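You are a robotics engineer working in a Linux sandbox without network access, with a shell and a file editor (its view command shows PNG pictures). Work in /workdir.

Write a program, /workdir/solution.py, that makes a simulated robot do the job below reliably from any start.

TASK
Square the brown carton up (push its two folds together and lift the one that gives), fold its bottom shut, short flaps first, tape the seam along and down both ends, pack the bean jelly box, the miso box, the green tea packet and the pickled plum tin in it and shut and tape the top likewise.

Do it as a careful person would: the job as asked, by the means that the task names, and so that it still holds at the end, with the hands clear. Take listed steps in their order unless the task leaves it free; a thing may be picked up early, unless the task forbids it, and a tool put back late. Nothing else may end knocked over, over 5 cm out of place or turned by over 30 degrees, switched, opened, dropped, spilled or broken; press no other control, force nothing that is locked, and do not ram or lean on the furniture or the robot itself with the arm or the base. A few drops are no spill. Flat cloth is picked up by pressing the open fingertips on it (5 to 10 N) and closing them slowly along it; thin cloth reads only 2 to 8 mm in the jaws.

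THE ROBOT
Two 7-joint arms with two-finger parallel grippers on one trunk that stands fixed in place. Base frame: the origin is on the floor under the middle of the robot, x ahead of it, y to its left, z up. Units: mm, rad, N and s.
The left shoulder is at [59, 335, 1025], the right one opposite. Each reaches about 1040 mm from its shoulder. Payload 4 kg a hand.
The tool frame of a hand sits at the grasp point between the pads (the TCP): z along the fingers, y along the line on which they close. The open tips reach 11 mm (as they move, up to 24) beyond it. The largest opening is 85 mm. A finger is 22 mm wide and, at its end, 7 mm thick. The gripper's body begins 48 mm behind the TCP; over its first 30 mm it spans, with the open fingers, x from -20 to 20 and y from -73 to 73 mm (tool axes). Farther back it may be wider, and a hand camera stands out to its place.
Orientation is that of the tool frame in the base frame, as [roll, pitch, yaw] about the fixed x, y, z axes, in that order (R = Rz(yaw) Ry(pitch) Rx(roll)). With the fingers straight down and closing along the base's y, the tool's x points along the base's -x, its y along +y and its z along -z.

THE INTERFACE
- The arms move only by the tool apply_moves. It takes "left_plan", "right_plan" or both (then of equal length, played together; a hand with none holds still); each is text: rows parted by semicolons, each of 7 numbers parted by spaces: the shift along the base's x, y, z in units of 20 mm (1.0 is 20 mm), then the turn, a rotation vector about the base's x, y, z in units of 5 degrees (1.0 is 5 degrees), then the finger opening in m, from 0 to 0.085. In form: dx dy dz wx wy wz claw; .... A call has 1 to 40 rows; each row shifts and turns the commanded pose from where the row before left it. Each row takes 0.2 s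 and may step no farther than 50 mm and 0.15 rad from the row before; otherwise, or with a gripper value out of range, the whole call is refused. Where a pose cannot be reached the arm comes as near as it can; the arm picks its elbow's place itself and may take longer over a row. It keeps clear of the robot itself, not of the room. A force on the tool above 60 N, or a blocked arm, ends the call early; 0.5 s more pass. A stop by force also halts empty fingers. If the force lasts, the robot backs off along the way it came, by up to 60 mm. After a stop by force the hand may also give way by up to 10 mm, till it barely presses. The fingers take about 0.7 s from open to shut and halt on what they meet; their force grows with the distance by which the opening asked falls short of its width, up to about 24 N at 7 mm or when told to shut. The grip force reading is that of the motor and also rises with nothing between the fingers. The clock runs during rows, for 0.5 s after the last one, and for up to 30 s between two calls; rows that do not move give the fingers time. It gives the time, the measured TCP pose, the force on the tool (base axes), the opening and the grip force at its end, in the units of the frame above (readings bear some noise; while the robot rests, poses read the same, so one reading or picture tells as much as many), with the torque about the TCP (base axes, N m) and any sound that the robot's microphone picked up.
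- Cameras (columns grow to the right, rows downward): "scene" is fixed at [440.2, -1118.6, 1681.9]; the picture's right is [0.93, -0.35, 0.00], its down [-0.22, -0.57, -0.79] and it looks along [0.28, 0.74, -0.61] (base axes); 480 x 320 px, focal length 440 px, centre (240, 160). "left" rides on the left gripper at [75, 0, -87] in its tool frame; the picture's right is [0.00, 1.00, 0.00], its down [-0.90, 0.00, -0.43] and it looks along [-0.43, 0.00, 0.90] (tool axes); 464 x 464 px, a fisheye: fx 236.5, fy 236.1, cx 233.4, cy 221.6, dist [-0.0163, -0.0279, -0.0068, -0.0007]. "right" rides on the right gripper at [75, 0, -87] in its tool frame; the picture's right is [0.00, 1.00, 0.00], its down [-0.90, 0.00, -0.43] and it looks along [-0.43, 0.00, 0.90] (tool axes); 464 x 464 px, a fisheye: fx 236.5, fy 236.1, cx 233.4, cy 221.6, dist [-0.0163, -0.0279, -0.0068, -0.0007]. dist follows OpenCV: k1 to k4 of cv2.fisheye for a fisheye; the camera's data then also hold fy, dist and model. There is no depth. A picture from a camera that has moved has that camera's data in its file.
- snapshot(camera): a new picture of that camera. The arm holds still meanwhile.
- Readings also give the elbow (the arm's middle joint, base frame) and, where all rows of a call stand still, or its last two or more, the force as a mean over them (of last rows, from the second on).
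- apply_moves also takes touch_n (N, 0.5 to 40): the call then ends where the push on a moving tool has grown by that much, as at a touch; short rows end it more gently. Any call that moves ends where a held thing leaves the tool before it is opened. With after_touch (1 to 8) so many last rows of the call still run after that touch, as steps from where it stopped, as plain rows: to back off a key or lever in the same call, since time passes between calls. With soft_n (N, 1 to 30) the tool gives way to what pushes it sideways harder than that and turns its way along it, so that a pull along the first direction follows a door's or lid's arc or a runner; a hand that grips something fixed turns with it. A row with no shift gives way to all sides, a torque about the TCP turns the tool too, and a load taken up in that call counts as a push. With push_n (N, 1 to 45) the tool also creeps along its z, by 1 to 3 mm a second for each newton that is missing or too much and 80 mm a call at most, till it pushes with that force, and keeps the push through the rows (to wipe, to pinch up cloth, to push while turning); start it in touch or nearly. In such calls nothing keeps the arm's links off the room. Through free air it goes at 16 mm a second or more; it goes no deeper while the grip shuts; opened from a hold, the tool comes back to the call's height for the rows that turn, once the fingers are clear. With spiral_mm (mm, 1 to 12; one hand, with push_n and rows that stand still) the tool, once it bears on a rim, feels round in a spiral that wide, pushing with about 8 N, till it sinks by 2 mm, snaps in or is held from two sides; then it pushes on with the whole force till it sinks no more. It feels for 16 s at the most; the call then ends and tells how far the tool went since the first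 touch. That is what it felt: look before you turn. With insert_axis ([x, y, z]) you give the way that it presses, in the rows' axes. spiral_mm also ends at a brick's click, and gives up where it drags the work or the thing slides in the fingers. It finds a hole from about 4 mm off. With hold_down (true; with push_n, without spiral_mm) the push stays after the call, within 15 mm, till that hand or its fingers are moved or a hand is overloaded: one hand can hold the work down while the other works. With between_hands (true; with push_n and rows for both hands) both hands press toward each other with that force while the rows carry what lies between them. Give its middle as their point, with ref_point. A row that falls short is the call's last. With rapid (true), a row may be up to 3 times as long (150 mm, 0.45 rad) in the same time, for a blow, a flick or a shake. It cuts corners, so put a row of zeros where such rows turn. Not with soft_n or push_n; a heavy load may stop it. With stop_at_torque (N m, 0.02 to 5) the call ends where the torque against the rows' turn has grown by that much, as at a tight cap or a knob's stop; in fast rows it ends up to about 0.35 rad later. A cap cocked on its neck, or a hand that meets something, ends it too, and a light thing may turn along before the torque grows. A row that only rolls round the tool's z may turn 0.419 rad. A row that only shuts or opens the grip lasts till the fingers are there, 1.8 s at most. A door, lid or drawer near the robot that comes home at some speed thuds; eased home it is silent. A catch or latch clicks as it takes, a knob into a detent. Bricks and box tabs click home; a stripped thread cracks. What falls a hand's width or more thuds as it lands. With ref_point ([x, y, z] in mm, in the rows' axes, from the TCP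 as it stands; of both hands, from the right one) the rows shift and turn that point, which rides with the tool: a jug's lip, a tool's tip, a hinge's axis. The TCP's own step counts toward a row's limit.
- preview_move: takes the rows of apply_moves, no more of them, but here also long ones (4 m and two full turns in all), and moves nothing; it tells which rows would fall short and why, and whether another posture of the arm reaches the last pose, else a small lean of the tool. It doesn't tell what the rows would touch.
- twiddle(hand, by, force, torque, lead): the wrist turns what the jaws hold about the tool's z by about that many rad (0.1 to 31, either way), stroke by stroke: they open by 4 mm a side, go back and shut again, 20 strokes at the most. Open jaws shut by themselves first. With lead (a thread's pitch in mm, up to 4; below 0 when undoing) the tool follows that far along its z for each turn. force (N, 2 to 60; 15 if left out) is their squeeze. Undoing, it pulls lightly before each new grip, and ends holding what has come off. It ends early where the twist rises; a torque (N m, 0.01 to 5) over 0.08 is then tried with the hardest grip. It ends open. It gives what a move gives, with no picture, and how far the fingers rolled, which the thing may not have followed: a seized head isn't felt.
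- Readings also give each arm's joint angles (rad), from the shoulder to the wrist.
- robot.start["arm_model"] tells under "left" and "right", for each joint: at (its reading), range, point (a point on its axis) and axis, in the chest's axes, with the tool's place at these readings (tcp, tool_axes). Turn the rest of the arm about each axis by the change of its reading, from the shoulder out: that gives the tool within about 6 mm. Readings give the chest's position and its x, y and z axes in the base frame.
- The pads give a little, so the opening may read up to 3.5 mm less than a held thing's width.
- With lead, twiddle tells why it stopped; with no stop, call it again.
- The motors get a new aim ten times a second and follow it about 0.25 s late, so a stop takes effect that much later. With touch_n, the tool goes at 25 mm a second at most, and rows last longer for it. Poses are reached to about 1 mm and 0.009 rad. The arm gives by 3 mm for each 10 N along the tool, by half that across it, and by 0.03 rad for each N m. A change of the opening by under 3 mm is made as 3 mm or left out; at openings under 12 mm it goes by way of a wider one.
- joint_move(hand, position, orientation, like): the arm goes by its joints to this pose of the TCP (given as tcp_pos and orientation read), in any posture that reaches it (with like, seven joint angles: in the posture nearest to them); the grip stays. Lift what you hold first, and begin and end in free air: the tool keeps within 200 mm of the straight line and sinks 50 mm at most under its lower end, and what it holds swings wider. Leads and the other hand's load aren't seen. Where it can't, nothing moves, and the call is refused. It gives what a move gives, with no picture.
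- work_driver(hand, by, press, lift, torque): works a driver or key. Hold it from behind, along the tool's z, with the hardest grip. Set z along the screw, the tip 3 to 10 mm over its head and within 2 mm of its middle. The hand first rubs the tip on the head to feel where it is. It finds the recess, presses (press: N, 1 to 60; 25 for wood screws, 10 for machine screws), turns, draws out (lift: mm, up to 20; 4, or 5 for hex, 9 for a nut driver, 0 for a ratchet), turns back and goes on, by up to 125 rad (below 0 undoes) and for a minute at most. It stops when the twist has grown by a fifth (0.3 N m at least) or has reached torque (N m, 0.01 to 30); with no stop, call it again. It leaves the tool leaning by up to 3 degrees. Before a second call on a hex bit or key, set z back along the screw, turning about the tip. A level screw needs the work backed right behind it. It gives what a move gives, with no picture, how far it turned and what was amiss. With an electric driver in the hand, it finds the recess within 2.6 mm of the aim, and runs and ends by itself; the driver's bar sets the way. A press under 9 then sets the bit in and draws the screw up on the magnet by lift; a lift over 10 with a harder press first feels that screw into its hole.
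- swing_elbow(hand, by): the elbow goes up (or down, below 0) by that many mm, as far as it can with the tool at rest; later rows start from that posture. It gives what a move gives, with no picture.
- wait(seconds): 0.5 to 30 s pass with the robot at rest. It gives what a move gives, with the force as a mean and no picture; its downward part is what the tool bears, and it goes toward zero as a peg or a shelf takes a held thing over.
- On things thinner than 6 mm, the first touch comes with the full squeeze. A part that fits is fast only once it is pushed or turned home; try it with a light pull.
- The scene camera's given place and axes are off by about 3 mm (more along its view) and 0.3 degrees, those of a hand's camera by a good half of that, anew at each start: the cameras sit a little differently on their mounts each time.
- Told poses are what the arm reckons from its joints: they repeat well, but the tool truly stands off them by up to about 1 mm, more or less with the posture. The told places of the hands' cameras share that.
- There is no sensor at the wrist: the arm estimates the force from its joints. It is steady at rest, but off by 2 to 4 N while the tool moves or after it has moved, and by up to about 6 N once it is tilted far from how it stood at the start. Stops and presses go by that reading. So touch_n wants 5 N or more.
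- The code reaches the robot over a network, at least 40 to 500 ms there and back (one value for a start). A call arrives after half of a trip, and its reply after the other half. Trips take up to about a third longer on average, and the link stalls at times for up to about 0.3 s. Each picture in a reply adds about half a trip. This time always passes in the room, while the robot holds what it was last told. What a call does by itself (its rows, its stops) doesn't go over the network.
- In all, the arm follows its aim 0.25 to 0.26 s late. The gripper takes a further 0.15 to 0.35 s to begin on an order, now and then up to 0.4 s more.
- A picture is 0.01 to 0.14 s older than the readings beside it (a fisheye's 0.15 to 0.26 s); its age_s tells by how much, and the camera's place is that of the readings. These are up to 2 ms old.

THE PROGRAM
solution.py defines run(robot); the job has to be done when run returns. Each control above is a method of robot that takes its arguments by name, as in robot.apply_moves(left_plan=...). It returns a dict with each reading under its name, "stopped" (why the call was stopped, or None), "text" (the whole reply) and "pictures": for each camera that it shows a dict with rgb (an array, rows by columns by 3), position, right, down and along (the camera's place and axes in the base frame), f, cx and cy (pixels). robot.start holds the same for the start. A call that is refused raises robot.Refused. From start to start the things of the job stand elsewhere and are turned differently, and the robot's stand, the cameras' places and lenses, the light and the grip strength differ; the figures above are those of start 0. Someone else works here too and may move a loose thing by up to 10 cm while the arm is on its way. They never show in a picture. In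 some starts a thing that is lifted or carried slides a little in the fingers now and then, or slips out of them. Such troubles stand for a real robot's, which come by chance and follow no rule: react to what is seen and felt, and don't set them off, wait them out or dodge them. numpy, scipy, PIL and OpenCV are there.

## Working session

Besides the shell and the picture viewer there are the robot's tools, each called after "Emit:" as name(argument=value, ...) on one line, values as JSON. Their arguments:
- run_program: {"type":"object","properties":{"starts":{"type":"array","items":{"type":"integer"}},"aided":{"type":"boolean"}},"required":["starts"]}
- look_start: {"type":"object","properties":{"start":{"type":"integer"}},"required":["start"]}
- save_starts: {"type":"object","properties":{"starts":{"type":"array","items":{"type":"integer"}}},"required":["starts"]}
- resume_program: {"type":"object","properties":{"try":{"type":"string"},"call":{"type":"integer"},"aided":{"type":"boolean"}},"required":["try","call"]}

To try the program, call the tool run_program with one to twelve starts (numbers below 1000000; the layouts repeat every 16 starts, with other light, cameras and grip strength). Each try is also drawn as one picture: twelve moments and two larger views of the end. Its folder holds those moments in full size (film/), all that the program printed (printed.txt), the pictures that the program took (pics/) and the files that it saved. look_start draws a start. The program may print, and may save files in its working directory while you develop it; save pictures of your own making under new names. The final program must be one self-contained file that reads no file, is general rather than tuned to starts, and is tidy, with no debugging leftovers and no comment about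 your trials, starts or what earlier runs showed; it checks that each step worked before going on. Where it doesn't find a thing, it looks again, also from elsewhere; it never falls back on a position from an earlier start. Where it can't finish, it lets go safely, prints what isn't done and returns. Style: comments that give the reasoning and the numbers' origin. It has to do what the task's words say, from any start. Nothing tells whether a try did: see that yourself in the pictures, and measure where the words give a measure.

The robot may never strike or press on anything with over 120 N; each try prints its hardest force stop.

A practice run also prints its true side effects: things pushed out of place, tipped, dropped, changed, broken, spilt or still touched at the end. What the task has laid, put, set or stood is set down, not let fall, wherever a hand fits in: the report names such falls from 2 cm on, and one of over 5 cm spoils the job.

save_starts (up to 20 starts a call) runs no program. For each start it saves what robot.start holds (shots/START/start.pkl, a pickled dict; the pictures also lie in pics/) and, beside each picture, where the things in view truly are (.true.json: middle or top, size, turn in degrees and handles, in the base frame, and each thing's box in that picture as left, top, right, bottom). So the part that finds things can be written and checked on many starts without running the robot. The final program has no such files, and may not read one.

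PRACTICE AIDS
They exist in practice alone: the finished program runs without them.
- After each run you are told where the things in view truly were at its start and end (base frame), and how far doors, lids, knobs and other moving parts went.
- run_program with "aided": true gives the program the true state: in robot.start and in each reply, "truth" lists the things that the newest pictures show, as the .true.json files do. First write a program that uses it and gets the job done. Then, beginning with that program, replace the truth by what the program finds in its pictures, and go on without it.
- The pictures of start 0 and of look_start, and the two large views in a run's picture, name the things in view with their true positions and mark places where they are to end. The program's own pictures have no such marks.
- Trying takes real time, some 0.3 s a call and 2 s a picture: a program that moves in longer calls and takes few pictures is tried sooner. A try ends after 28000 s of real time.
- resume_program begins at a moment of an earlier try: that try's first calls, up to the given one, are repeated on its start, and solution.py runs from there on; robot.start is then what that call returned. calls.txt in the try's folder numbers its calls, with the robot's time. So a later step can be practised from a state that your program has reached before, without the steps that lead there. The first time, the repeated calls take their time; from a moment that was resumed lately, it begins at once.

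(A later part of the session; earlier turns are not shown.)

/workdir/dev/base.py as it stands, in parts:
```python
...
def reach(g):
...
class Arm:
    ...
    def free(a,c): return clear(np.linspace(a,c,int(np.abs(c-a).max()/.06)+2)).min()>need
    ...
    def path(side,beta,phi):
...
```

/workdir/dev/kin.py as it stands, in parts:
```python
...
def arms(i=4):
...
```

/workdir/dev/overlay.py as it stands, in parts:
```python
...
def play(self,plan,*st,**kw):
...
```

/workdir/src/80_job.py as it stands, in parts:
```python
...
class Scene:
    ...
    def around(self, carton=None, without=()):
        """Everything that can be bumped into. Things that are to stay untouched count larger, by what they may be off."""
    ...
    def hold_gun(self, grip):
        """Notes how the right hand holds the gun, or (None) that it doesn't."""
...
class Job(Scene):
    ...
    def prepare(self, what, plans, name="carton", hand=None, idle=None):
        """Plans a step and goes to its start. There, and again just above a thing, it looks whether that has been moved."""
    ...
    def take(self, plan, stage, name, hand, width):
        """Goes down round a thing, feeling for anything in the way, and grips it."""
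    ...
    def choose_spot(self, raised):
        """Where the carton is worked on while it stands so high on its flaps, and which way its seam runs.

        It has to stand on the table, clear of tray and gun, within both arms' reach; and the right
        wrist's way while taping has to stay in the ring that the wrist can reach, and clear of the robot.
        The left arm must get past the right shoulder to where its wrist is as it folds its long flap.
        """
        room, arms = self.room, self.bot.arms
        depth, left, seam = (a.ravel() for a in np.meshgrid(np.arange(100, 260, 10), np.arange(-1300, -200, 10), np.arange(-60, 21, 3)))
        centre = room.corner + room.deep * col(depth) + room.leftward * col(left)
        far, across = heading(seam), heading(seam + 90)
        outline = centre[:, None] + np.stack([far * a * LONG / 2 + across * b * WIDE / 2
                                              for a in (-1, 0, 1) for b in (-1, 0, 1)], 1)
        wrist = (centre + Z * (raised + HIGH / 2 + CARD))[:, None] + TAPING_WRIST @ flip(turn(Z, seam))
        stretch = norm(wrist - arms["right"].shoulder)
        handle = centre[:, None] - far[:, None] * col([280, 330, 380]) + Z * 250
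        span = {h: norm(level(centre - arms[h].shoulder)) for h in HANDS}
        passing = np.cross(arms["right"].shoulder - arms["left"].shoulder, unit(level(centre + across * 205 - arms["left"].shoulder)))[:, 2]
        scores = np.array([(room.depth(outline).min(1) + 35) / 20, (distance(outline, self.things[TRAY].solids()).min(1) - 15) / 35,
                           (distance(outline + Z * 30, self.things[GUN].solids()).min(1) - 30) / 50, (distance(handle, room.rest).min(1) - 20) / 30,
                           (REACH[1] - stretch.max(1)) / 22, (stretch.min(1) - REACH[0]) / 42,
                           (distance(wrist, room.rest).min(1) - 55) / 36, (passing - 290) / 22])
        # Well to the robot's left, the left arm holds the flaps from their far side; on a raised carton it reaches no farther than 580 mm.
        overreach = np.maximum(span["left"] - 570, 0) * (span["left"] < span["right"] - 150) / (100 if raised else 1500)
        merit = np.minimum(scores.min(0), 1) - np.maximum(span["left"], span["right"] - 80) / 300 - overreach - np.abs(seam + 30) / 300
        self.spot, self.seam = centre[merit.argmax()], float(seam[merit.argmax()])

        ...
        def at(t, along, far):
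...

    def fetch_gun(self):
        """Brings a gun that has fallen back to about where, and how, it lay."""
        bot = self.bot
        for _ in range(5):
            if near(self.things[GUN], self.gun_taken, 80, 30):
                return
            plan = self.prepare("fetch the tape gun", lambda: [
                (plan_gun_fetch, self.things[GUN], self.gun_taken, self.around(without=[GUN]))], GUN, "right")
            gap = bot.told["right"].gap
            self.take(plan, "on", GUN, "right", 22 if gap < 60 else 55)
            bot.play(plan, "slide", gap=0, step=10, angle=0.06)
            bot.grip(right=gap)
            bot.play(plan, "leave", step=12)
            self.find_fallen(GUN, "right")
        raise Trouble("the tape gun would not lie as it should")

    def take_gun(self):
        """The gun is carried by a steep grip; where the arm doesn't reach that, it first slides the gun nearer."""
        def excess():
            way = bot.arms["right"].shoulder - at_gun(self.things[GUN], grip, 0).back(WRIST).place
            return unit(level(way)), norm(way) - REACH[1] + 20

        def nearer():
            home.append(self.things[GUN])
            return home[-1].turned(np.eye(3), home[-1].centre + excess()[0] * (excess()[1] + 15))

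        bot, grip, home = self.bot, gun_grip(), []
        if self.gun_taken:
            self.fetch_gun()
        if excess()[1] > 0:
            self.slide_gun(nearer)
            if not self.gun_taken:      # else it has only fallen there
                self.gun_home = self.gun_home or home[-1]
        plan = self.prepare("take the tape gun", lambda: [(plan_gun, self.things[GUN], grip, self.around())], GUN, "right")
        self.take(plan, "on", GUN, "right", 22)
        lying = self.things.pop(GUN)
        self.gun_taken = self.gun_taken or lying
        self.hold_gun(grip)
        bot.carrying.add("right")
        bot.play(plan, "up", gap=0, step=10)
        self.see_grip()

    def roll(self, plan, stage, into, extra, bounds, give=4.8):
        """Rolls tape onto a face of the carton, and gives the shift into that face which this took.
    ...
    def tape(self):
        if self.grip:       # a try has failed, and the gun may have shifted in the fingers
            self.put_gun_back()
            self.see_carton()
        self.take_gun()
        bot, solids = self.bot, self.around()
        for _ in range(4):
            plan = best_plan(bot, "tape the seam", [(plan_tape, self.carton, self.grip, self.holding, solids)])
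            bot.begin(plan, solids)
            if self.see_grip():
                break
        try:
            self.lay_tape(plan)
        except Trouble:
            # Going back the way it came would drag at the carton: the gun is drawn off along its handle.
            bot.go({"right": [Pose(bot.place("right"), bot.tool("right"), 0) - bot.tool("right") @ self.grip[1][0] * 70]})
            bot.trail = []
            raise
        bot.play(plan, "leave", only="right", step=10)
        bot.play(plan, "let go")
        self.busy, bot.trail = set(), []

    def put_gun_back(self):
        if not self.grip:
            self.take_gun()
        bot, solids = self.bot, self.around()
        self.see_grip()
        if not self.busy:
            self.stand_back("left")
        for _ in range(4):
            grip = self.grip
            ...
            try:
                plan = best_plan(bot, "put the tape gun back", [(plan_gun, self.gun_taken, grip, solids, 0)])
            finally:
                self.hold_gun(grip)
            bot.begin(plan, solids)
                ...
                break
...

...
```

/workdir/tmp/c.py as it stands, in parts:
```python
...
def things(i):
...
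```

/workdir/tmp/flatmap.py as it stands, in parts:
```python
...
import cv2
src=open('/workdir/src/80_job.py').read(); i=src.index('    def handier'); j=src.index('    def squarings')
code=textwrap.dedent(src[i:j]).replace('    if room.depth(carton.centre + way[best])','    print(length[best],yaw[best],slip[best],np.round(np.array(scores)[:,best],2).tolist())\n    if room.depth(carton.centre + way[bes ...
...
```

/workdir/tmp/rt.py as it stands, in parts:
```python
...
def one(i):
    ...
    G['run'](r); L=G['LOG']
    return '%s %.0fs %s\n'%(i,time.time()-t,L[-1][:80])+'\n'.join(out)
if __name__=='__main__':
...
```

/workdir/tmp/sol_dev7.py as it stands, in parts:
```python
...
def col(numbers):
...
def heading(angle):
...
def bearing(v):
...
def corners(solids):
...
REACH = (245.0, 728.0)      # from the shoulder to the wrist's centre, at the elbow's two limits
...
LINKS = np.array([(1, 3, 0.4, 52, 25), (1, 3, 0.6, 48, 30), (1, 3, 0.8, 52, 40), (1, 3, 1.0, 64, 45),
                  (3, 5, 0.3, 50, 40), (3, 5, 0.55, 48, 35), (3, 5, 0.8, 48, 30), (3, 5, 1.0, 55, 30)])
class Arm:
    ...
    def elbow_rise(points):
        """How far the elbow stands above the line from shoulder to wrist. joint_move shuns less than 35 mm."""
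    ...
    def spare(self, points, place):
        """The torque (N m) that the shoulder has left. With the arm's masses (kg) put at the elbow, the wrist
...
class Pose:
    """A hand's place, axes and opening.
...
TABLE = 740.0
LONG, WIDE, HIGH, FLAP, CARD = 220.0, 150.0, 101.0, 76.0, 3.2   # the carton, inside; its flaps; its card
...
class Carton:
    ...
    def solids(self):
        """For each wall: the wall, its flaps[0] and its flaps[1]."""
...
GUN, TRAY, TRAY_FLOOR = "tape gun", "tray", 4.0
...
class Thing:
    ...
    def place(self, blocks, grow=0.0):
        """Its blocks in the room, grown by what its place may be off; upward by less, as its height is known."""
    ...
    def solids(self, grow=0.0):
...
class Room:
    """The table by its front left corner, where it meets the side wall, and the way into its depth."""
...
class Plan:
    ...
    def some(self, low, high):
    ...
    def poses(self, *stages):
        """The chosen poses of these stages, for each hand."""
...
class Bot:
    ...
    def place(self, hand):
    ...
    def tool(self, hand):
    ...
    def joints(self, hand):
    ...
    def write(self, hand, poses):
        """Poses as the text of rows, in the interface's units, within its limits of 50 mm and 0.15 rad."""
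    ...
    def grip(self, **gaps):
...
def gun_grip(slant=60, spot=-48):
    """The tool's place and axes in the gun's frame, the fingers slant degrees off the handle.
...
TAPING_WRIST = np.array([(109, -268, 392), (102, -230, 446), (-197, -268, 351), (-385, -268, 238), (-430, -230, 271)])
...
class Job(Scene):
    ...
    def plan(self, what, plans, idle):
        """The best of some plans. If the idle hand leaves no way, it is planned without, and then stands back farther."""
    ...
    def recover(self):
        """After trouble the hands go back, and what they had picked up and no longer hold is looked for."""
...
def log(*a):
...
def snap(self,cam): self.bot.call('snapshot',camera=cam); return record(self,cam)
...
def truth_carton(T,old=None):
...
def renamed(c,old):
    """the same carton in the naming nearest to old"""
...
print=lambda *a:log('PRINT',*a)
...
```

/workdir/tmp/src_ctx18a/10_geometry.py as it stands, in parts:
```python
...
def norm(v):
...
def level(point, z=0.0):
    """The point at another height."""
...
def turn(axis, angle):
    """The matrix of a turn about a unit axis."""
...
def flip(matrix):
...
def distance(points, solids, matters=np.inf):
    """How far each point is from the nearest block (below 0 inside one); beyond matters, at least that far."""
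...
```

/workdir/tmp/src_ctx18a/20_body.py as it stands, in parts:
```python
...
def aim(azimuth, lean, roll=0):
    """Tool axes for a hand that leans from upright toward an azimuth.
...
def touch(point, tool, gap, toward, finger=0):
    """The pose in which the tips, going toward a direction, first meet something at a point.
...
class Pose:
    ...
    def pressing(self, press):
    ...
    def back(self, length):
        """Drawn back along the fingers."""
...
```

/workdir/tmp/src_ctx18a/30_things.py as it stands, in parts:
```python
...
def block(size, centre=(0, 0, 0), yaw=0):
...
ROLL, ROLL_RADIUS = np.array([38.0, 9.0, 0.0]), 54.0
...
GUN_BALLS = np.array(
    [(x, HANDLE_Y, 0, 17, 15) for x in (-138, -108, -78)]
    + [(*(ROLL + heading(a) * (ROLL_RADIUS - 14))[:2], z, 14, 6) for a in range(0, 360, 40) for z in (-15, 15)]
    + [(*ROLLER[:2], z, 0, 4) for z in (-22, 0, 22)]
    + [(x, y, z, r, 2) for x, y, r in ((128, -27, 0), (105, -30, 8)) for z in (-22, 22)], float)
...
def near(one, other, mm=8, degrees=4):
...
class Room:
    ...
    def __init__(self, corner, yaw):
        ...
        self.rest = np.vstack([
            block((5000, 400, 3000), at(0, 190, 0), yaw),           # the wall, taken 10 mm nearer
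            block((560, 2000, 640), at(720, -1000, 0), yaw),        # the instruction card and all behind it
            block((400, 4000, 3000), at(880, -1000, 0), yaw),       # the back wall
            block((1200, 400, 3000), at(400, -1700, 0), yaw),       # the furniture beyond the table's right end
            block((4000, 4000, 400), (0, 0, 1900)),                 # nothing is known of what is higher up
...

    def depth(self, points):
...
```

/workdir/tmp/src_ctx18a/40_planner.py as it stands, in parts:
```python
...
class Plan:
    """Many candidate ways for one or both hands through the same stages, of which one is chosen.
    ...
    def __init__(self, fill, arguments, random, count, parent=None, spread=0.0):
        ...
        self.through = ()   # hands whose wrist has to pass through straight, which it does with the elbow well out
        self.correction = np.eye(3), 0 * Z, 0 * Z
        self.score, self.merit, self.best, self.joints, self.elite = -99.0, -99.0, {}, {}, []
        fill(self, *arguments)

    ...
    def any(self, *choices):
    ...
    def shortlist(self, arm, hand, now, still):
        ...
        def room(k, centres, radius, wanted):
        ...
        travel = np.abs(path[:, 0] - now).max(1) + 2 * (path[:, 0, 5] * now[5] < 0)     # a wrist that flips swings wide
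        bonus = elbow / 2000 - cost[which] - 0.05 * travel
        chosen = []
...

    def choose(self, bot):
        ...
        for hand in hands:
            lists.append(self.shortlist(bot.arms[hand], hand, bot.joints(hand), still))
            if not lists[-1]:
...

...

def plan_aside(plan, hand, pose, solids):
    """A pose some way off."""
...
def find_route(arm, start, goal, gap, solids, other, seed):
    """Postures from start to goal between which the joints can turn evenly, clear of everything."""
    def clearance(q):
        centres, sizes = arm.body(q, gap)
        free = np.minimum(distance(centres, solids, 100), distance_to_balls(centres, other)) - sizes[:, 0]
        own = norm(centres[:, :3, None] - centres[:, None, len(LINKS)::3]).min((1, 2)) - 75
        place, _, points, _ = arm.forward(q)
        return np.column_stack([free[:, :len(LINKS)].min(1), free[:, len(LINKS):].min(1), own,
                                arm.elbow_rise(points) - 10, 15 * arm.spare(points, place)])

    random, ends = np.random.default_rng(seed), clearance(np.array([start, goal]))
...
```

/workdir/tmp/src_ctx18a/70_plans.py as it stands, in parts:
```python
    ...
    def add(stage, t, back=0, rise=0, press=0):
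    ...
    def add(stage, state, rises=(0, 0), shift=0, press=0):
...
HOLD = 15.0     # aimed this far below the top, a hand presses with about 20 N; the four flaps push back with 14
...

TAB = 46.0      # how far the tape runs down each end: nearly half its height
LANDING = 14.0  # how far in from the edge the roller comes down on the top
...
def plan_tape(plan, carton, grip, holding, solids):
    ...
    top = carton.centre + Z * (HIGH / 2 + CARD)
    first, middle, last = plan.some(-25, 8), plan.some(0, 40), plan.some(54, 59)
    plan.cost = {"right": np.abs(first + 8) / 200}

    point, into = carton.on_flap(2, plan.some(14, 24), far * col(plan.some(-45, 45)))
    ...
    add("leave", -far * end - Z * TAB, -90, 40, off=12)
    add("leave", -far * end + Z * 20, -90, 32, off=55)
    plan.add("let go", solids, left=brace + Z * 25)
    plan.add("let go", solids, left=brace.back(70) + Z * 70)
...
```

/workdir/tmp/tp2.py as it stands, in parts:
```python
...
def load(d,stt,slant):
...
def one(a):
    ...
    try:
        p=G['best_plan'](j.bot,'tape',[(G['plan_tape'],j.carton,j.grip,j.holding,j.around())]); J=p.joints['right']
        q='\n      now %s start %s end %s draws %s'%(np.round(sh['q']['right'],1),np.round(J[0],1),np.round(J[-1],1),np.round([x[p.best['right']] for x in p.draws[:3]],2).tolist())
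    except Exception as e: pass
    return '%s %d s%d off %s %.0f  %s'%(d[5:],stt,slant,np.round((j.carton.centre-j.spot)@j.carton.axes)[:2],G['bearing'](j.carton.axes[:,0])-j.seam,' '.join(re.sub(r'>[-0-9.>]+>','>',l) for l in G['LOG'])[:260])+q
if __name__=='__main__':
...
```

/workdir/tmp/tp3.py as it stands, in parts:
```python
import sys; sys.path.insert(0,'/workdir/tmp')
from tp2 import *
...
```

```bash
cd /workdir && python3 - <<'E'
import sys; sys.path.insert(0,'dev')
def sub(p,a,b):
    s=open(p).read(); assert s.count(a)==1,(a,s.count(a)); open(p,'w').write(s.replace(a,b))
sub('src/70_plans.py','''    first, middle, last = plan.some(-25, 8), plan.some(0, 40), plan.some(54, 59)
    plan.cost = {"right": np.abs(first + 8) / 200}
''','''    first, middle, last, low = plan.some(-25, 8), plan.some(0, 40), plan.some(54, 59), plan.some(0, 1)
    plan.cost = {"right": np.abs(first + 8) / 200 + low / 10}
''')
sub('src/70_plans.py','''    add("leave", -far * end + Z * 20, -90, 32, off=55)
''','''    add("leave", -far * end + Z * col(20 - 45 * low), -90, 32 + 10 * low, off=55)
''')
E
python3 tmp/tp2.py 82_1008 48,60 1
python3 - <<'E'
import pickle,glob,numpy as np,re
np.set_printoptions(precision=1,suppress=True,linewidth=200)
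for d in sorted(glob.glob('/workdir/runs/080_*')):
    calls=[int(x) for x in re.findall(r'grip call (\d+)',open(d+'/log.txt').read())]
    print(d[-3:],int(d[-3:])%16)
    print('   ',' '.join(str(pickle.load(open(d+'/shot%03d.pkl'%c,'rb'))['q']['right']) for c in calls[:5] if glob.glob(d+'/shot%03d.pkl'%c)))
import sys; st=pickle.load(open('/workdir/shots/0/start.pkl','rb')); print(st['arm_model']['right']['range'])
E
```

```text
082_start1008 7 s48 off [  5. -18.] 6   plan tape =0.47 -0.09>0.47 19s ['r az-141 ln50', 'l az96 ln41']       why: 0.47 r ease along40[-0.5  0.1 -1.2  2.1 -1.6 -0.2 -0.8] ; 0.47 apart along44 [ -7 -55 -63]-[81 -1 86]
      now [-1.   0.8 -1.   1.5  0.6  0.7  0.2] start [-0.7  1.  -1.6  1.2 -2.3 -1.   0.5] end [-0.6  0.1 -1.8  2.1 -1.8 -0.7 -0.9] draws [0.73, 0.0, 0.19]
082_start1008 7 s60 off [  5. -18.] 6   PLAN FAIL tape ['-0.14>-0.14']       why: -0.14 r reach down59 ; -0.13 apart along44 [ -7 -55 -63]-[97 -1 67] ; 0.90 r ease leave67[-0.4  0.1 -1.5  2.4 -0.9 -0.6 -1.7]
611 3
    [-1.5  0.5  0.2  1.8 -0.9  0.6  1.5] [-1.2  1.1 -1.1  0.7 -0.2  1.8 -1.4] [-2.6  0.9 -1.5  1.8 -0.2  1.8 -0.7] [-2.4  0.8 -1.2  1.7  0.9  0.7 -0. ] [-2.5  1.  -1.4  1.9  1.2  0.6 -0.2]
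619 11
    [ 0.4  1.1 -0.3  0.6  0.3  0.9  0. ] [ 0.3  1.1 -1.1  0.6 -2.3 -0.8  0.3] [ 1.1  0.8 -0.5  1.  -1.8 -0.9 -0.6] [ 0.5  1.   0.1  0.8 -0.2  0.7  0.2] [ 0.5  1.   0.1  0.9 -0.2  0.6  0.2]
816 0
    [-1.   0.9 -1.1  1.5  0.8  0.7  0.1] [-0.8  1.1 -1.5  1.1 -2.5 -1.   0.4] [ 0.4  0.1 -0.8  2.  -1.8 -0.8 -1.1] [-0.3  0.6  0.3  1.7  1.9 -0.7 -1.5]
817 1
    [-1.1  0.9 -1.2  1.6  1.   0.7 -0.2] [-0.6  1.  -1.4  1.  -2.6 -1.1  0.5] [ 0.6  0.1 -0.7  1.9 -1.9 -0.8 -1. ] [-0.4  0.6  0.1  1.8  2.  -0.5 -1.5] [-0.2  0.6  0.3  1.6 -0.8  0.7  1.3]
818 2
    [-1.   0.8 -1.1  1.7  1.   0.6 -0.5] [-0.5  0.7 -0.5  1.1 -0.6  1.  -2. ] [ 0.3  0.1 -0.9  2.1 -1.7 -0.7 -1.1] [-1.   0.9 -1.1  1.8 -1.8 -0.5  2.4] [-1.1  0.8 -1.1  1.9 -1.7 -0.5  2.3]
821 5
    [-0.8  0.8 -1.   1.6 -2.  -0.7  2.3] [-0.4  0.7 -0.3  1.   2.4 -1.1  1.2] [ 0.1  0.1 -1.2  2.1  1.4  0.7  2. ] [-0.8  0.7 -0.8  1.8  1.4  0.5 -1.1] [-0.7  0.7 -0.8  1.7  1.1  0.6 -0.8]
823 7
    [-1.   0.8 -1.1  1.6  1.   0.7 -0.4] [-0.7  1.  -1.5  1.1 -2.5 -1.   0.4] [ 0.3  0.1 -0.9  2.  -1.8 -0.8 -1. ] [-1.   0.9 -1.1  1.8 -1.7 -0.5  2.3] [-1.   1.  -1.2  1.7 -1.9 -0.8  2.5]
824 8
    [-2.5  0.8 -1.4  2.   1.   0.6 -0.2] [-1.2  1.  -1.2  0.8  0.1  1.8 -1.5] [-2.7  1.  -1.9  1.8 -0.   1.7 -0.9] [-2.7  0.9 -1.4  2.1  1.3  0.5 -0.4] [-1.3  0.4  0.5  2.1 -1.   0.6  1.7]
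826 10
    [ 0.3  1.1 -0.3  0.6 -0.1  1.   0.7] [ 0.3  1.1 -1.1  0.5 -2.5 -1.   0.6] [ 1.1  0.6 -0.4  1.3 -1.9 -0.7 -0.7] [ 0.3  1.  -0.2  0.8 -0.3  0.8  0.9] [ 0.3  1.  -0.2  0.8 -0.4  0.8  0.9]
828 12
    [-2.5  0.9 -1.3  1.9  1.   0.6 -0.1] [-1.1  0.9 -0.7  0.6 -0.3  1.9 -1.4] [-2.6  0.2 -0.8  1.9 -0.4  1.9  0.1] [-1.3  0.6  0.8  2.  -1.5  0.9  2.1] [-2.5  0.9 -1.3  1.9  1.   0.6 -0.1]
829 13
    [ 0.2  1.1 -0.4  0.7  0.1  0.9  0.4] [ 0.1  1.1 -1.3  0.8 -2.3 -0.7  0.3] [ 1.2  0.6 -0.2  1.4 -1.6 -0.6 -1. ] [ 0.3  1.1 -0.2  0.7 -0.1  0.9  0.5] [ 0.3  1.1 -0.1  0.7 -0.2  0.9  0.5]
831 15
    [-1.   0.8 -1.   1.6  1.   0.6 -0.4] [-0.8  1.1 -1.6  1.2 -2.4 -0.9  0.3] [ 0.2  0.2 -1.1  2.  -1.7 -0.9 -1.1] [-1.1  0.9 -1.1  1.8 -1.8 -0.5  2.4] [-1.1  0.9 -1.2  1.8 -1.8 -0.5  2.5]
[[-3.05433, 3.05433], [-2.19911, 2.19911], [-3.05433, 3.05433], [0.03491, 2.53073], [-3.05433, 3.05433], [-2.04204, 2.04204], [-3.05433, 3.05433]]
```

View /workdir/runs/081_start1022/film.png

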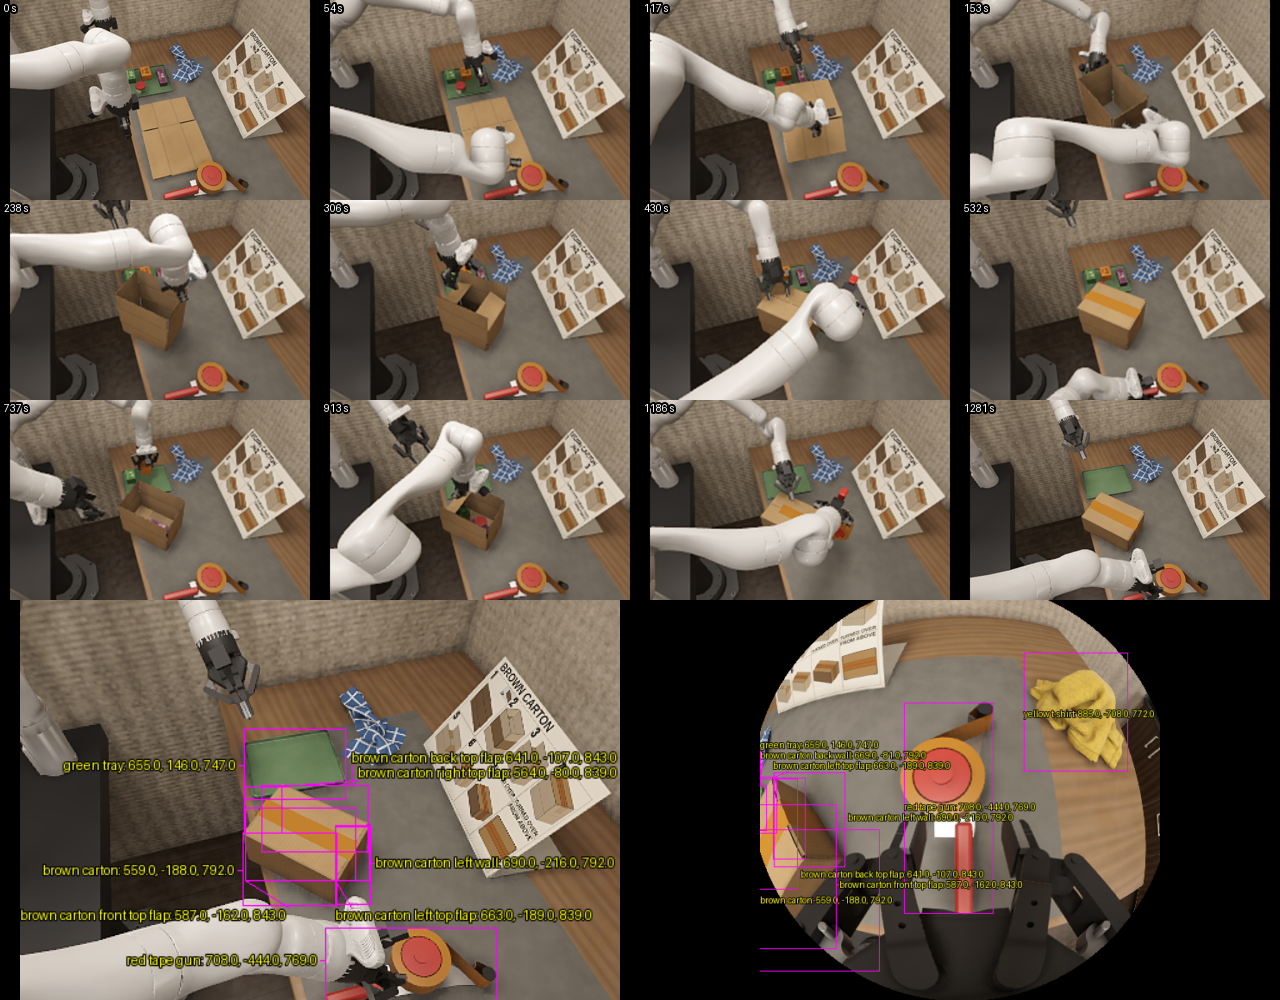

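```bash
cd /workdir && python3 - <<'E'
def sub(p,a,b):
    s=open(p).read(); assert s.count(a)==1,(a,s.count(a)); open(p,'w').write(s.replace(a,b))
P='src/40_planner.py'
sub(P,'''        self.correction = np.eye(3), 0 * Z, 0 * Z
''','''        self.laden = {}     # for a hand that carries a load between this plan and another posture, that posture
        self.correction = np.eye(3), 0 * Z, 0 * Z
''')
sub(P,'''cost[which] - 0.05 * travel''','''cost[which] - (0.15 if hand in self.laden else 0.05) * travel''')
sub(P,'''hand, bot.joints(hand), still))''','''hand, self.laden.get(hand, bot.joints(hand)), still))''')
sub(P,'''def plan_aside(''','''def handy_for(plan, posture, fill, *arguments):
    """A plan for the right hand whose posture is near to this one, so that a load isn't swung about between the two."""
    plan.laden["right"] = posture
    fill(plan, *arguments)


def plan_aside(''')
sub(P,'''    """Postures from start to goal between which the joints can turn evenly, clear of everything."""
''','''    """Postures from start to goal between which the joints can turn evenly, clear of everything.

    A load is kept low and over the table, where a fall does the least harm; less strictly with each seed.
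    """
''')
sub(P,'''        return np.column_stack([free[:, :len(LINKS)].min(1), free[:, len(LINKS):].min(1), own,
                                arm.elbow_rise(points) - 10, 15 * arm.spare(points, place)])
''','''        load = centres[:, -max(len(arm.load), 1):].mean(1)
        safe = np.minimum(TABLE + 430 - load[:, 2], -distance(level(load, TABLE - 100), solids[:1])) + 130 * seed
        return np.column_stack([free[:, :len(LINKS)].min(1), free[:, len(LINKS):].min(1), own, arm.elbow_rise(points) - 10,
                                15 * arm.spare(points, place), safe + 1000 * (not len(arm.load))])
''')
J='src/80_job.py'
sub(J,'''        wrist = (centre + Z * (raised + HIGH / 2 + CARD))[:, None] + TAPING_WRIST @ flip(turn(Z, seam))
        stretch = norm(wrist - arms["right"].shoulder)
''','''        # Folding may turn a carton that stands on its flaps by 4 degrees to the left.
        wrist, drifted = ((centre + Z * (raised + HIGH / 2 + CARD))[:, None] + TAPING_WRIST @ flip(turn(Z, seam + drift))
                          for drift in (0, 4 * bool(raised)))
        stretch, cramp = norm(wrist - arms["right"].shoulder), norm(np.hstack([wrist, drifted]) - arms["right"].shoulder)
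''')
sub(J,'''(stretch.min(1) - REACH[0]) / 42''','''(cramp.min(1) - REACH[0]) / 42''')
sub(J,'''    def take_gun(self):
''','''    def taping_posture(self):
        """About how the right arm will stand as it begins to tape, if that is what comes next."""
        if not self.busy:
            return self.bot.joints("right")
        self.hold_gun(gun_grip(52))
        plan = Plan(plan_tape, (self.carton, self.grip, self.holding, self.around(without=[GUN])), self.bot.random, 500).choose(self.bot)
        self.hold_gun(None)
        return plan.joints["right"][0] if plan.joints else self.bot.joints("right")

    def gun_ways(self, posture, *arguments):
        return [(handy_for, posture, plan_gun, *arguments), (plan_gun, *arguments)]

    def take_gun(self):
''')
sub(J,'''        plan = self.prepare("take the tape gun", lambda: [(plan_gun, self.things[GUN], grip, self.around())], GUN, "right")
''','''        posture = self.taping_posture()
        plan = self.prepare("take the tape gun", lambda: self.gun_ways(posture, self.things[GUN], grip, self.around()), GUN, "right")
''')
sub(J,'''[(plan_gun, self.gun_taken, grip, solids, 0)])''','''self.gun_ways(bot.joints("right"), self.gun_taken, grip, solids, 0))''')
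sub(J,'''[(plan_tape, self.carton, self.grip, self.holding, solids)])''','''[(plan_tape, self.carton, self.grip, self.holding, solids)] * 2, 0.45)''')
sub('tmp/rt.py',"L[-1][:80])+","L[-1][:30]+' '.join(re.sub(r' [-0-9.>]+>[-0-9.> ]+| \\[.*| the| tape gun','',l) for l in L if re.match(r'.*spot| plan (ta[kp]e|put)| PLAN FAIL',l)))+")
E
grep -n "^def level" -A5 src/10_geometry.py; time python3 tmp/rt.py "[10,0,3,5,13,8,15,11]"
```

```text
84:def level(point, z=0.0):
85-    """The point at another height."""
86-    return vec(point[..., 0], point[..., 1], z)
87-
88-
89-def turn(axis, angle):
10 56s == END call 113 t=282 {'rip':    spot  plan take =0.89s  plan tape seam =1.00 1.00 4s  plan put back =0.90s
   legs 3 rad 3.3 flip 0 depth 182/160..263/160 z 875/..1123/1034 radial 874/..950/851 0.2s
   legs 3 rad 2.0 flip 0 depth 39/39..189/189 z 1054/..1104/907 radial 742/..881/881 0.4s
0 23s == END call 105 t=264 {'rip':    spot  plan take =1.00 1.00 1s  plan tape seam =1.00 1.00 3s  plan put back =1.00 1.00 1s
   legs 5 rad 5.1 flip 1 depth 253/81..309/271 z 883/..1111/1022 radial 697/..828/705 0.9s
   legs 6 rad 3.7 flip 0 depth -12/-12..359/251 z 1054/..1180/893 radial 547/..814/695 7.4s
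3 40s == END call 99 t=244 {'rip': 4   spot  plan take =1.00 1.00 1s  plan tape seam =0.79 0.79 2s  plan put back =1.00 1.00 1s
   legs 1 rad 1.3 flip 0 depth 244/244..331/293 z 913/..1031/1031 radial 623/..630/580 0.0s
   legs 2 rad 2.1 flip 0 depth -47/-47..267/242 z 1053/..1157/928 radial 221/..622/622 0.1s
5 13s == END call 97 t=239 {'rip': 4   spot  plan take =1.00 1.00 1s  plan tape seam =1.00 1.00 3s  plan put back =1.00 1.00 1s
   legs 1 rad 1.8 flip 0 depth 282/268..312/268 z 875/..1019/1019 radial 715/..740/692 0.0s
   legs 2 rad 2.5 flip 0 depth -7/-7..291/282 z 1054/..1128/893 radial 543/..715/715 0.6s
13 54s == END call 113 t=281 {'rip':    spot  plan take =1.00 1.00 1s  plan tape seam =1.00 1.00 2s  plan put back =1.00 1.00 1s
   none
   legs 3 rad 3.8 flip 1 depth 185/104..191/154 z 878/..1174/1034 radial 898/..978/851 1.0s
   legs 5 rad 3.1 flip 0 depth 45/45..252/194 z 1055/..1138/926 radial 754/..946/907 2.4s
8 17s == END call 97 t=236 {'rip': 4   spot  plan take =1.00 1.00 1s  plan tape seam =0.71s  plan put back =1.00 1.00 1s
   legs 3 rad 1.9 flip 0 depth 254/126..341/284 z 876/..1031/1031 radial 547/..566/538 0.1s
   legs 2 rad 1.6 flip 0 depth -35/-35..253/253 z 1059/..1059/902 radial 183/..548/545 0.1s
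15 15s == END call 101 t=252 {'rip':    spot  plan take =1.00 1.00 1s  plan tape seam =0.90 0.90 2s  plan put back =1.00 1.00 1s
   legs 1 rad 2.0 flip 0 depth 264/264..305/268 z 880/..1019/1019 radial 706/..744/699 0.0s
   legs 3 rad 2.9 flip 0 depth -7/-7..338/259 z 1055/..1091/893 radial 537/..814/702 0.3s
11 52s == END call 116 t=290 {'rip':    spot  plan take =1.00 1.00 1s  plan tape seam =0.58s  plan put back =1.00 1.00 1s
   none
   legs 4 rad 4.5 flip 1 depth 166/-77..166/147 z 876/..1248/1035 radial 922/..983/888 1.2s
   none
   legs 4 rad 3.8 flip 1 depth 51/-67..171/171 z 1055/..1251/914 radial 806/..985/927 0.8s
real	2m34.679s
user	3m29.896s
sys	0m1.652s
```

```bash
cd /workdir && python3 - <<'E'
def sub(p,a,b):
    s=open(p).read(); assert s.count(a)==1,(a,s.count(a)); open(p,'w').write(s.replace(a,b))
P='src/40_planner.py'; J='src/80_job.py'
sub(P,'''        safe = np.minimum(TABLE + 430 - load[:, 2], -distance(level(load, TABLE - 100), solids[:1])) + 130 * seed
''','''        safe = np.minimum(TABLE + 430 + 130 * seed - load[:, 2], 100 * max(seed - 3, 0) - distance(level(load, TABLE - 100), solids[:1]))
''')
sub(J,'''solids)] * 2, 0.45)''','''solids)] * 2)''')
sub('src/30_things.py','''            block((5000, 400, 3000), at(0, 190, 0), yaw),           # the wall, taken 10 mm nearer
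            block((560, 2000, 640), at(720, -1000, 0), yaw),        # the instruction card and all behind it
''','''            block((560, 2000, 640), at(720, -1000, 0), yaw),        # the instruction card and all behind it
            block((5000, 400, 3000), at(0, 190, 0), yaw),           # the wall, taken 10 mm nearer
''')
sub('src/70_plans.py','''TAB = 46.0 ''','''def plan_gun_draw(plan, gun, shoulder, solids):
    """A gun that has fallen too far off for a grip is drawn nearer by its roll.

    A hand that leans well back presses on the roll, either side of the boss in its middle, and shuts.
    """
    top = level(gun.centre + gun.axes @ ROLL, corners(gun.solids())[..., 2].max() - 4)
    home, length = bearing(shoulder - top), plan.some(70, 220)
    pose = touch(top, aim(home + plan.some(-40, 40), plan.some(25, 68), plan.any(0, 180)), 56, -Z)
    way = heading(home + plan.some(-70, 70)) * col(length)
    free = distance(gun.centre + way[:, None] + GUN_BALLS[:, :3] @ gun.axes.T, solids[2:]) - GUN_BALLS[:, 3]
    plan.cost = {"right": np.maximum(30 - free.min(1), 0) / 30 + (norm(level(top + way - shoulder)) - 600) / 600}
    plan.add("start", solids, right=pose.back(40) + Z * 75)
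    plan.add("hover", solids, right=pose + Z * 35)
    plan.add("on", solids, right=pose.pressing(-Z * 9))
    plan.add("slide", solids, right=(pose + way).pressing(-Z * 9))
    plan.add("leave", solids, right=pose + way + Z * 30)
    plan.add("leave", solids, right=(pose + way).back(40) + Z * 90)


TAB = 46.0 ''')
sub(J,'''    def fetch_gun(self):
        """Brings a gun that has fallen back to about where, and how, it lay."""
        bot = self.bot
        for _ in range(5):
            if near(self.things[GUN], self.gun_taken, 80, 30):
                return
            plan = self.prepare("fetch the tape gun", lambda: [
                (plan_gun_fetch, self.things[GUN], self.gun_taken, self.around(without=[GUN]))], GUN, "right")
            gap = bot.told["right"].gap
            self.take(plan, "on", GUN, "right", 22 if gap < 60 else 55)
            bot.play(plan, "slide", gap=0, step=10, angle=0.06)
            bot.grip(right=gap)
''','''    def fetch_gun(self):
        """Brings a gun that has fallen back to about where, and how, it lay."""
        def drawings():
            # The instruction card can't be nearer than the gun that lies before it, and it leans away.
            gun, solids = self.things[GUN], self.around(without=[GUN])
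            solids[1, :3] += self.room.deep * max(self.room.depth(gun.centre) - 370, 0)
            return [(plan_gun_draw, gun, bot.arms["right"].shoulder, solids)]

        bot = self.bot
        for _ in range(7):
            if near(self.things[GUN], self.gun_taken, 80, 30):
                return
            try:
                plan = self.prepare("fetch the tape gun", lambda: [
                    (plan_gun_fetch, self.things[GUN], self.gun_taken, self.around(without=[GUN]))], GUN, "right")
                gap = bot.told["right"].gap
                self.take(plan, "on", GUN, "right", 22 if gap < 60 else 55)
            except NoWay:
                plan = self.prepare("draw the tape gun nearer", drawings, GUN, "right")
                gap = bot.told["right"].gap
                bot.play(plan, "on", step=4)
                bot.grip(right=0)
            bot.play(plan, "slide", gap=0, step=10, angle=0.06)
            bot.grip(right=gap)
''')
E
grep -n "^def aim" -A12 src/20_body.py; grep -n "^def touch" -A14 src/*.py | cut -d- -f3-; grep -n "GUN\]* *=\|SHAPES\[GUN\]" -A7 src/30_things.py | head -24; grep -n "def restore" -B8 -A45 dev/overlay.py | cut -c1-240; cat dev/build.py | cut -c1-220
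```

```text
142:def aim(azimuth, lean, roll=0):
143-    """Tool axes for a hand that leans from upright toward an azimuth.
144-
145-    With no roll the fingers close along a level line and the camera is on the upper side.
146-    """
147-    upright = np.column_stack([-X, Y, -Z])
148-    return turn(Z, azimuth) @ turn(Y, lean) @ upright @ turn(Z, roll)
149-
150-
151-def touch(point, tool, gap, toward, finger=0):
152-    """The pose in which the tips, going toward a direction, first meet something at a point.
153-
154-    finger is +1 or -1 for the one finger on that side of the tool's y, or 0 for both.
src/20_body.py:151:def touch(point, tool, gap, toward, finger=0):
    """The pose in which the tips, going toward a direction, first meet something at a point.

    finger is +1 or -1 for the one finger on that side of the tool's y, or 0 for both.
    Within 5 degrees of flat, the middle of an edge counts instead of its corner.
    """
    lead = np.clip(12 * apply(flip(tool), toward), -1, 1)
    middle = finger * (gap + TIP_THICK) / 2
    half = np.where(finger == 0, gap / 2 + TIP_THICK, TIP_THICK / 2)
    corner = vec(lead[..., 0] * TIP_WIDTH / 2, middle + lead[..., 1] * half, tip_reach(gap))
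    return Pose(point - apply(tool, corner), tool, gap)


class Pose:
    """A hand's place, axes and opening.
122:SHAPES[GUN] = (np.vstack([HANDLE, drum(2 * ROLL_RADIUS, 58, ROLL), block((76, 44, 58), (118, -40, 0), -10)]),
123-               [(HANDLE, "red"), (drum(74, 49, ROLL, 7), "red")]
124-               + [(block((18, 19, 48), ROLL + heading(a) * (ROLL_RADIUS - 9), a), "orange") for a in range(0, 360, 20)])
125-
126-
127-class Thing:
128-    """A rigid thing, by its name and where its frame is."""
129-
189-if not MOCK:
190-    watch('see_carton',lambda s,*a:s.carton); watch('see_flaps',lambda s,*a:s.carton); watch('see_thing',lambda s,n,*a:s.things[n]); Scene.see_grip=see_grip; Scene.survey=survey
191-def state(job):
192-    def plain(o):
193-        if isinstance(o,(Carton,Thing,Room,Pose)): return ('@',type(o).__name__,plain(o.__dict__))
194-        if isinstance(o,dict): return {k:plain(v) for k,v in o.items()}
195-        return o
196-    return plain({**{k:v for k,v in job.__dict__.items() if k not in('bot','folds')},'_told':job.bot.told,'_carry':job.bot.carrying,'_n':job.bot.n})
197:def restore(job,s):
198-    def back(o):
199-        if isinstance(o,tuple) and len(o)==3 and isinstance(o[0],str) and o[0]=='@':
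200-            x=object.__new__(globals()[o[1]]); x.__dict__.update(back(o[2])); return x
201-        if isinstance(o,dict): return {k:back(v) for k,v in o.items()}
202-        return o
203-    s=back(s); b=job.bot; b.told,b.carrying,b.n=s.pop('_told'),s.pop('_carry'),s.pop('_n'); job.__dict__.update(s); job.hold_gun(s.get('grip'))
204-_init,_steps,_run=Job.__init__,Job.steps,run
205-def init(job,robot):
206-    first=0
207-    if RESUME: first,s,start=pickle.loads(base64.b64decode(RESUME)); robot.start.update(start)
208-    _init(job,robot); b=job.bot; b.n=0; b.job=job; b.T={}; b.Tn=-1; b.fit=''; b.first=first; JOB[:]=[job]; job.stepname=''
209-    if RESUME: restore(job,s)
210-def save(job,k,name=None):
211-    if not MOCK: pickle.dump((k,state(job),{x:job.bot.robot.start[x] for x in('arm_model','chest position','chest axes')}),open('state%02d.pkl'%(name or k),'wb'))
212-AFTER={}
213-def steps(job):
214-    def wrapped(k,name,step):
215-        def f():
216-            b=job.bot; again=job.stepname==name and getattr(b,'k',-1)==k; b.k=k
217-            if not again: save(job,k)
218-            log('== %d %s  call %d  t=%.0f%s'%(k,name,b.n,b.last['clock'],' AGAIN'*again)); job.stepname=name
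219-            try: step()
220-            except Exception as e:
221-                log('FAILED',k,name,'call',b.n,repr(e)[:200],'' if isinstance(e,Trouble) else traceback.format_exc()[-700:]); b.fails=getattr(b,'fails',0)+1; save(job,k,50+b.fails)
222-                if MOCK: raise RuntimeError
223-                raise
224-            if k in(1,9): log('   spot',job.spot,job.seam)
225-            if k in AFTER and not MOCK: AFTER[k](job)
226-        return name,f
227-    return [wrapped(k,*s) for k,s in enumerate(_steps(job))][job.bot.first:LAST+1]
228-Job.__init__,Job.steps=init,steps
229-print=lambda *a:log('PRINT',*a)
230-def run(robot):
231-    try: _run(robot)
232-    except Exception:
233-        if not MOCK: log('CRASH',traceback.format_exc()[-500:])
234-        return
235-    job=JOB[0]; b=job.bot; save(job,min(LAST,98)+1); log('== END call %d t=%.0f'%(b.n,b.last['clock']),{w:b.heard.count(w) for w in('rip','snap')})
236-
237-_route=find_route
238-def find_route(arm,start,goal,*a):
239-    r=_route(arm,start,goal,*a)
240-    if r is None: log('   no route',np.round(start,2).tolist(),np.round(goal,2).tolist())
241-    return r
import sys,glob,base64,argparse,pickle,py_compile
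def source(): return ''.join(open(f).read() for f in sorted(glob.glob('/workdir/src/*.py')))
def dev(last=99,truth=True,resume='',film=(),verbose=True,mock=False,extra=''):
    return source()+'\nLAST=%d; TRUTH=%r; RESUME=%r; FILM=%r; VERBOSE=%r; MOCK=%r; LOG=[]\n'%(last,truth,resume,tuple(film),verbose,mock)+open('/workdir/dev/overlay.py').read()+extra
if __name__=='__main__':
    a=argparse.ArgumentParser(); a.add_argument('--final',action='store_true'); a.add_argument('--last',type=int,default=99); a.add_argument('--see',action='store_true'); a.add_argument('--resume',nargs=2); a.add_argumen
    r=''
    if a.resume:
        rr=a.resume[0].split('_'); d=glob.glob('/workdir/runs/%03d_*%s'%(int(rr[0]),'start'+rr[1] if rr[1:] else ''))[0]; raw=open(d+'/state%02d.pkl'%int(a.resume[1]),'rb').read(); r=base64.b64encode(raw).decode(); print
    open('/workdir/solution.py','w').write(source() if a.final else dev(a.last,not a.see,r,a.film.split(','),extra=open(a.extra).read() if a.extra else ''))
    py_compile.compile('/workdir/solution.py',doraise=True)
```

```bash
cd /workdir && cat > tmp/dr.py <<'E'
import sys; sys.path.insert(0,'/workdir/tmp')
from tp2 import *
def one(a):
    x,y,yaw=a
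    G,j,sh=load('runs/082_start1010',7,48); j.hold_gun(None); j.room=G['Room'](j.room.corner,j.room.yaw); Z=G['Z']; GUN=G['GUN']
    j.gun_taken=G['Thing'](GUN,np.array([700,-500,769.]),np.eye(3)); gun=j.things[GUN]=G['Thing'](GUN,np.array([x,y,769.]),G['turn'](Z,yaw))
    solids=j.around(without=[GUN]); s2=solids.copy(); s2[1,:3]+=j.room.deep*max(j.room.depth(gun.centre)-370,0); o=''
    for opt in ((G['plan_gun_fetch'],gun,j.gun_taken,solids),(G['plan_gun_draw'],gun,j.bot.arms['right'].shoulder,s2)):
        try:
            p=G['best_plan'](j.bot,opt[0].__name__,[opt]); P=p.poses('on','slide')['right']; o+=' %s->%s'%(P[0].place.astype(int),P[-1].place.astype(int))
        except Exception as e: o+=repr(e)[:80]
    return '%s depth %d %s\n   '%(a,j.room.depth(gun.centre),o)+'\n   '.join(re.sub(r'>[-0-9.>]+>','>',l)[:200] for l in G['LOG'])
if __name__=='__main__':
    from multiprocessing import Pool
    for s in Pool(2).imap(one,[(955,-70,138),(900,-250,200),(880,-330,60),(860,-120,138),(800,-280,138),(930,-400,-90)]): print(s,flush=True)
E
time python3 tmp/dr.py
```

```text
(955, -70, 138) depth 463 NoWay('no way to plan_gun_fetch') [913 -57 804]->[ 804 -181  804]
    PLAN FAIL plan_gun_fetch ['reach']
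         why: right reach 0
    plan plan_gun_draw =1.00 1.00 1s ['r az-137 ln55']
(900, -250, 200) depth 411 NoWay('no way to plan_gun_fetch') [ 863 -273  806]->[ 686 -361  806]
    PLAN FAIL plan_gun_fetch ['-15.69']
         why: -4.74 r start0 [ -7 -28  16] s1 ; -1.95 r ease slide6[-0.   1.6  1.2 -0.3  1.8 -1.2  0.2] ; -1.25 r reach on5
    plan plan_gun_draw =1.00 1.00 2s ['r az-157 ln40']
(880, -330, 60) depth 393 NoWay('no way to plan_gun_fetch') [ 884 -294  806]->[ 691 -328  806]
    PLAN FAIL plan_gun_fetch ['-0.07>-0.06']
         why: -0.07 r reach on5
    plan plan_gun_draw =1.00 1.00 1s ['r az-160 ln47']
(860, -120, 138) depth 369 NoWay('no way to plan_gun_fetch') [ 825 -101  807]->[ 813 -321  807]
    PLAN FAIL plan_gun_fetch ['reach']
         why: right reach 0
    plan plan_gun_draw =1.00 0.84>1.00 2s ['r az-123 ln31']
(800, -280, 138) depth 312  [ 872 -320  769]->[ 752 -564  769] [ 764 -262  807]->[ 587 -372  807]
    plan plan_gun_fetch =0.96 0.96 0s ['r az124 ln33']
    plan plan_gun_draw =1.00 1.00 1s ['r az-145 ln34']
(930, -400, -90) depth 444 NoWay('no way to plan_gun_fetch') [ 928 -439  804]->[ 722 -447  804]
    PLAN FAIL plan_gun_fetch ['reach']
         why: right reach 0
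    plan plan_gun_draw =1.00 1.00 1s ['r az-170 ln57']
real	0m7.845s
user	0m8.717s
sys	0m0.327s
```

```bash
cd /workdir && python3 - <<'E'
def sub(p,a,b):
    s=open(p).read(); assert s.count(a)==1,(a,s.count(a)); open(p,'w').write(s.replace(a,b))
sub('src/70_plans.py','''    plan.cost = {"right": np.maximum(30 - free.min(1), 0) / 30 + (norm(level(top + way - shoulder)) - 600) / 600}
''','''    # It should end clear of other things, well on the table, and 660 mm from the shoulder, where grips from all sides are in reach.
    plan.cost = {"right": np.maximum(30 - free.min(1), 0) / 30 + distance(level(top + way, TABLE - 100), solids[:1]) / 50
                 + np.abs(norm(level(top + way - shoulder)) - 660) / 600}
''')
E
cat > tmp/x.py <<'E'
class Done(BaseException): pass
_lt0=Job.lay_tape
def _lt(self,plan): log('AT START POSE'); raise Done
Job.lay_tape=_lt
_tape=Job.tape
def tape(job):
    b=job.bot
    if not hasattr(job,'prepped'):
        job.prepped=1; job.room=Room(job.room.corner,job.room.yaw)
        b.told={'left':Pose(b.place('left')-Z*12,b.tool('left'),62),'right':Pose(b.place('right'),b.tool('right'),0)}
        job.holding=b.told['left']+Z*HOLD
        T=snap(job,'scene'); T={**snap(job,'left'),**snap(job,'right'),**T}; c=truth_carton(T)
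        if c is not None: job.carton=renamed(c,job.carton); log('carton',job.carton.centre,bearing(job.carton.axes[:,0]))
        job.gun_taken=job.things[GUN]; job.taken=(GUN,'right'); job.recover(); log('found',job.things[GUN].centre,job.things[GUN].axes.ravel())
    _tape(job)
Job.tape=tape
_run7=run
def run(robot):
    try: _run7(robot)
    except Done: pass
E
python3 dev/build.py --resume 82_1010 7 --last 7 --extra tmp/x.py
```

```text
082_start1010 call 128
```

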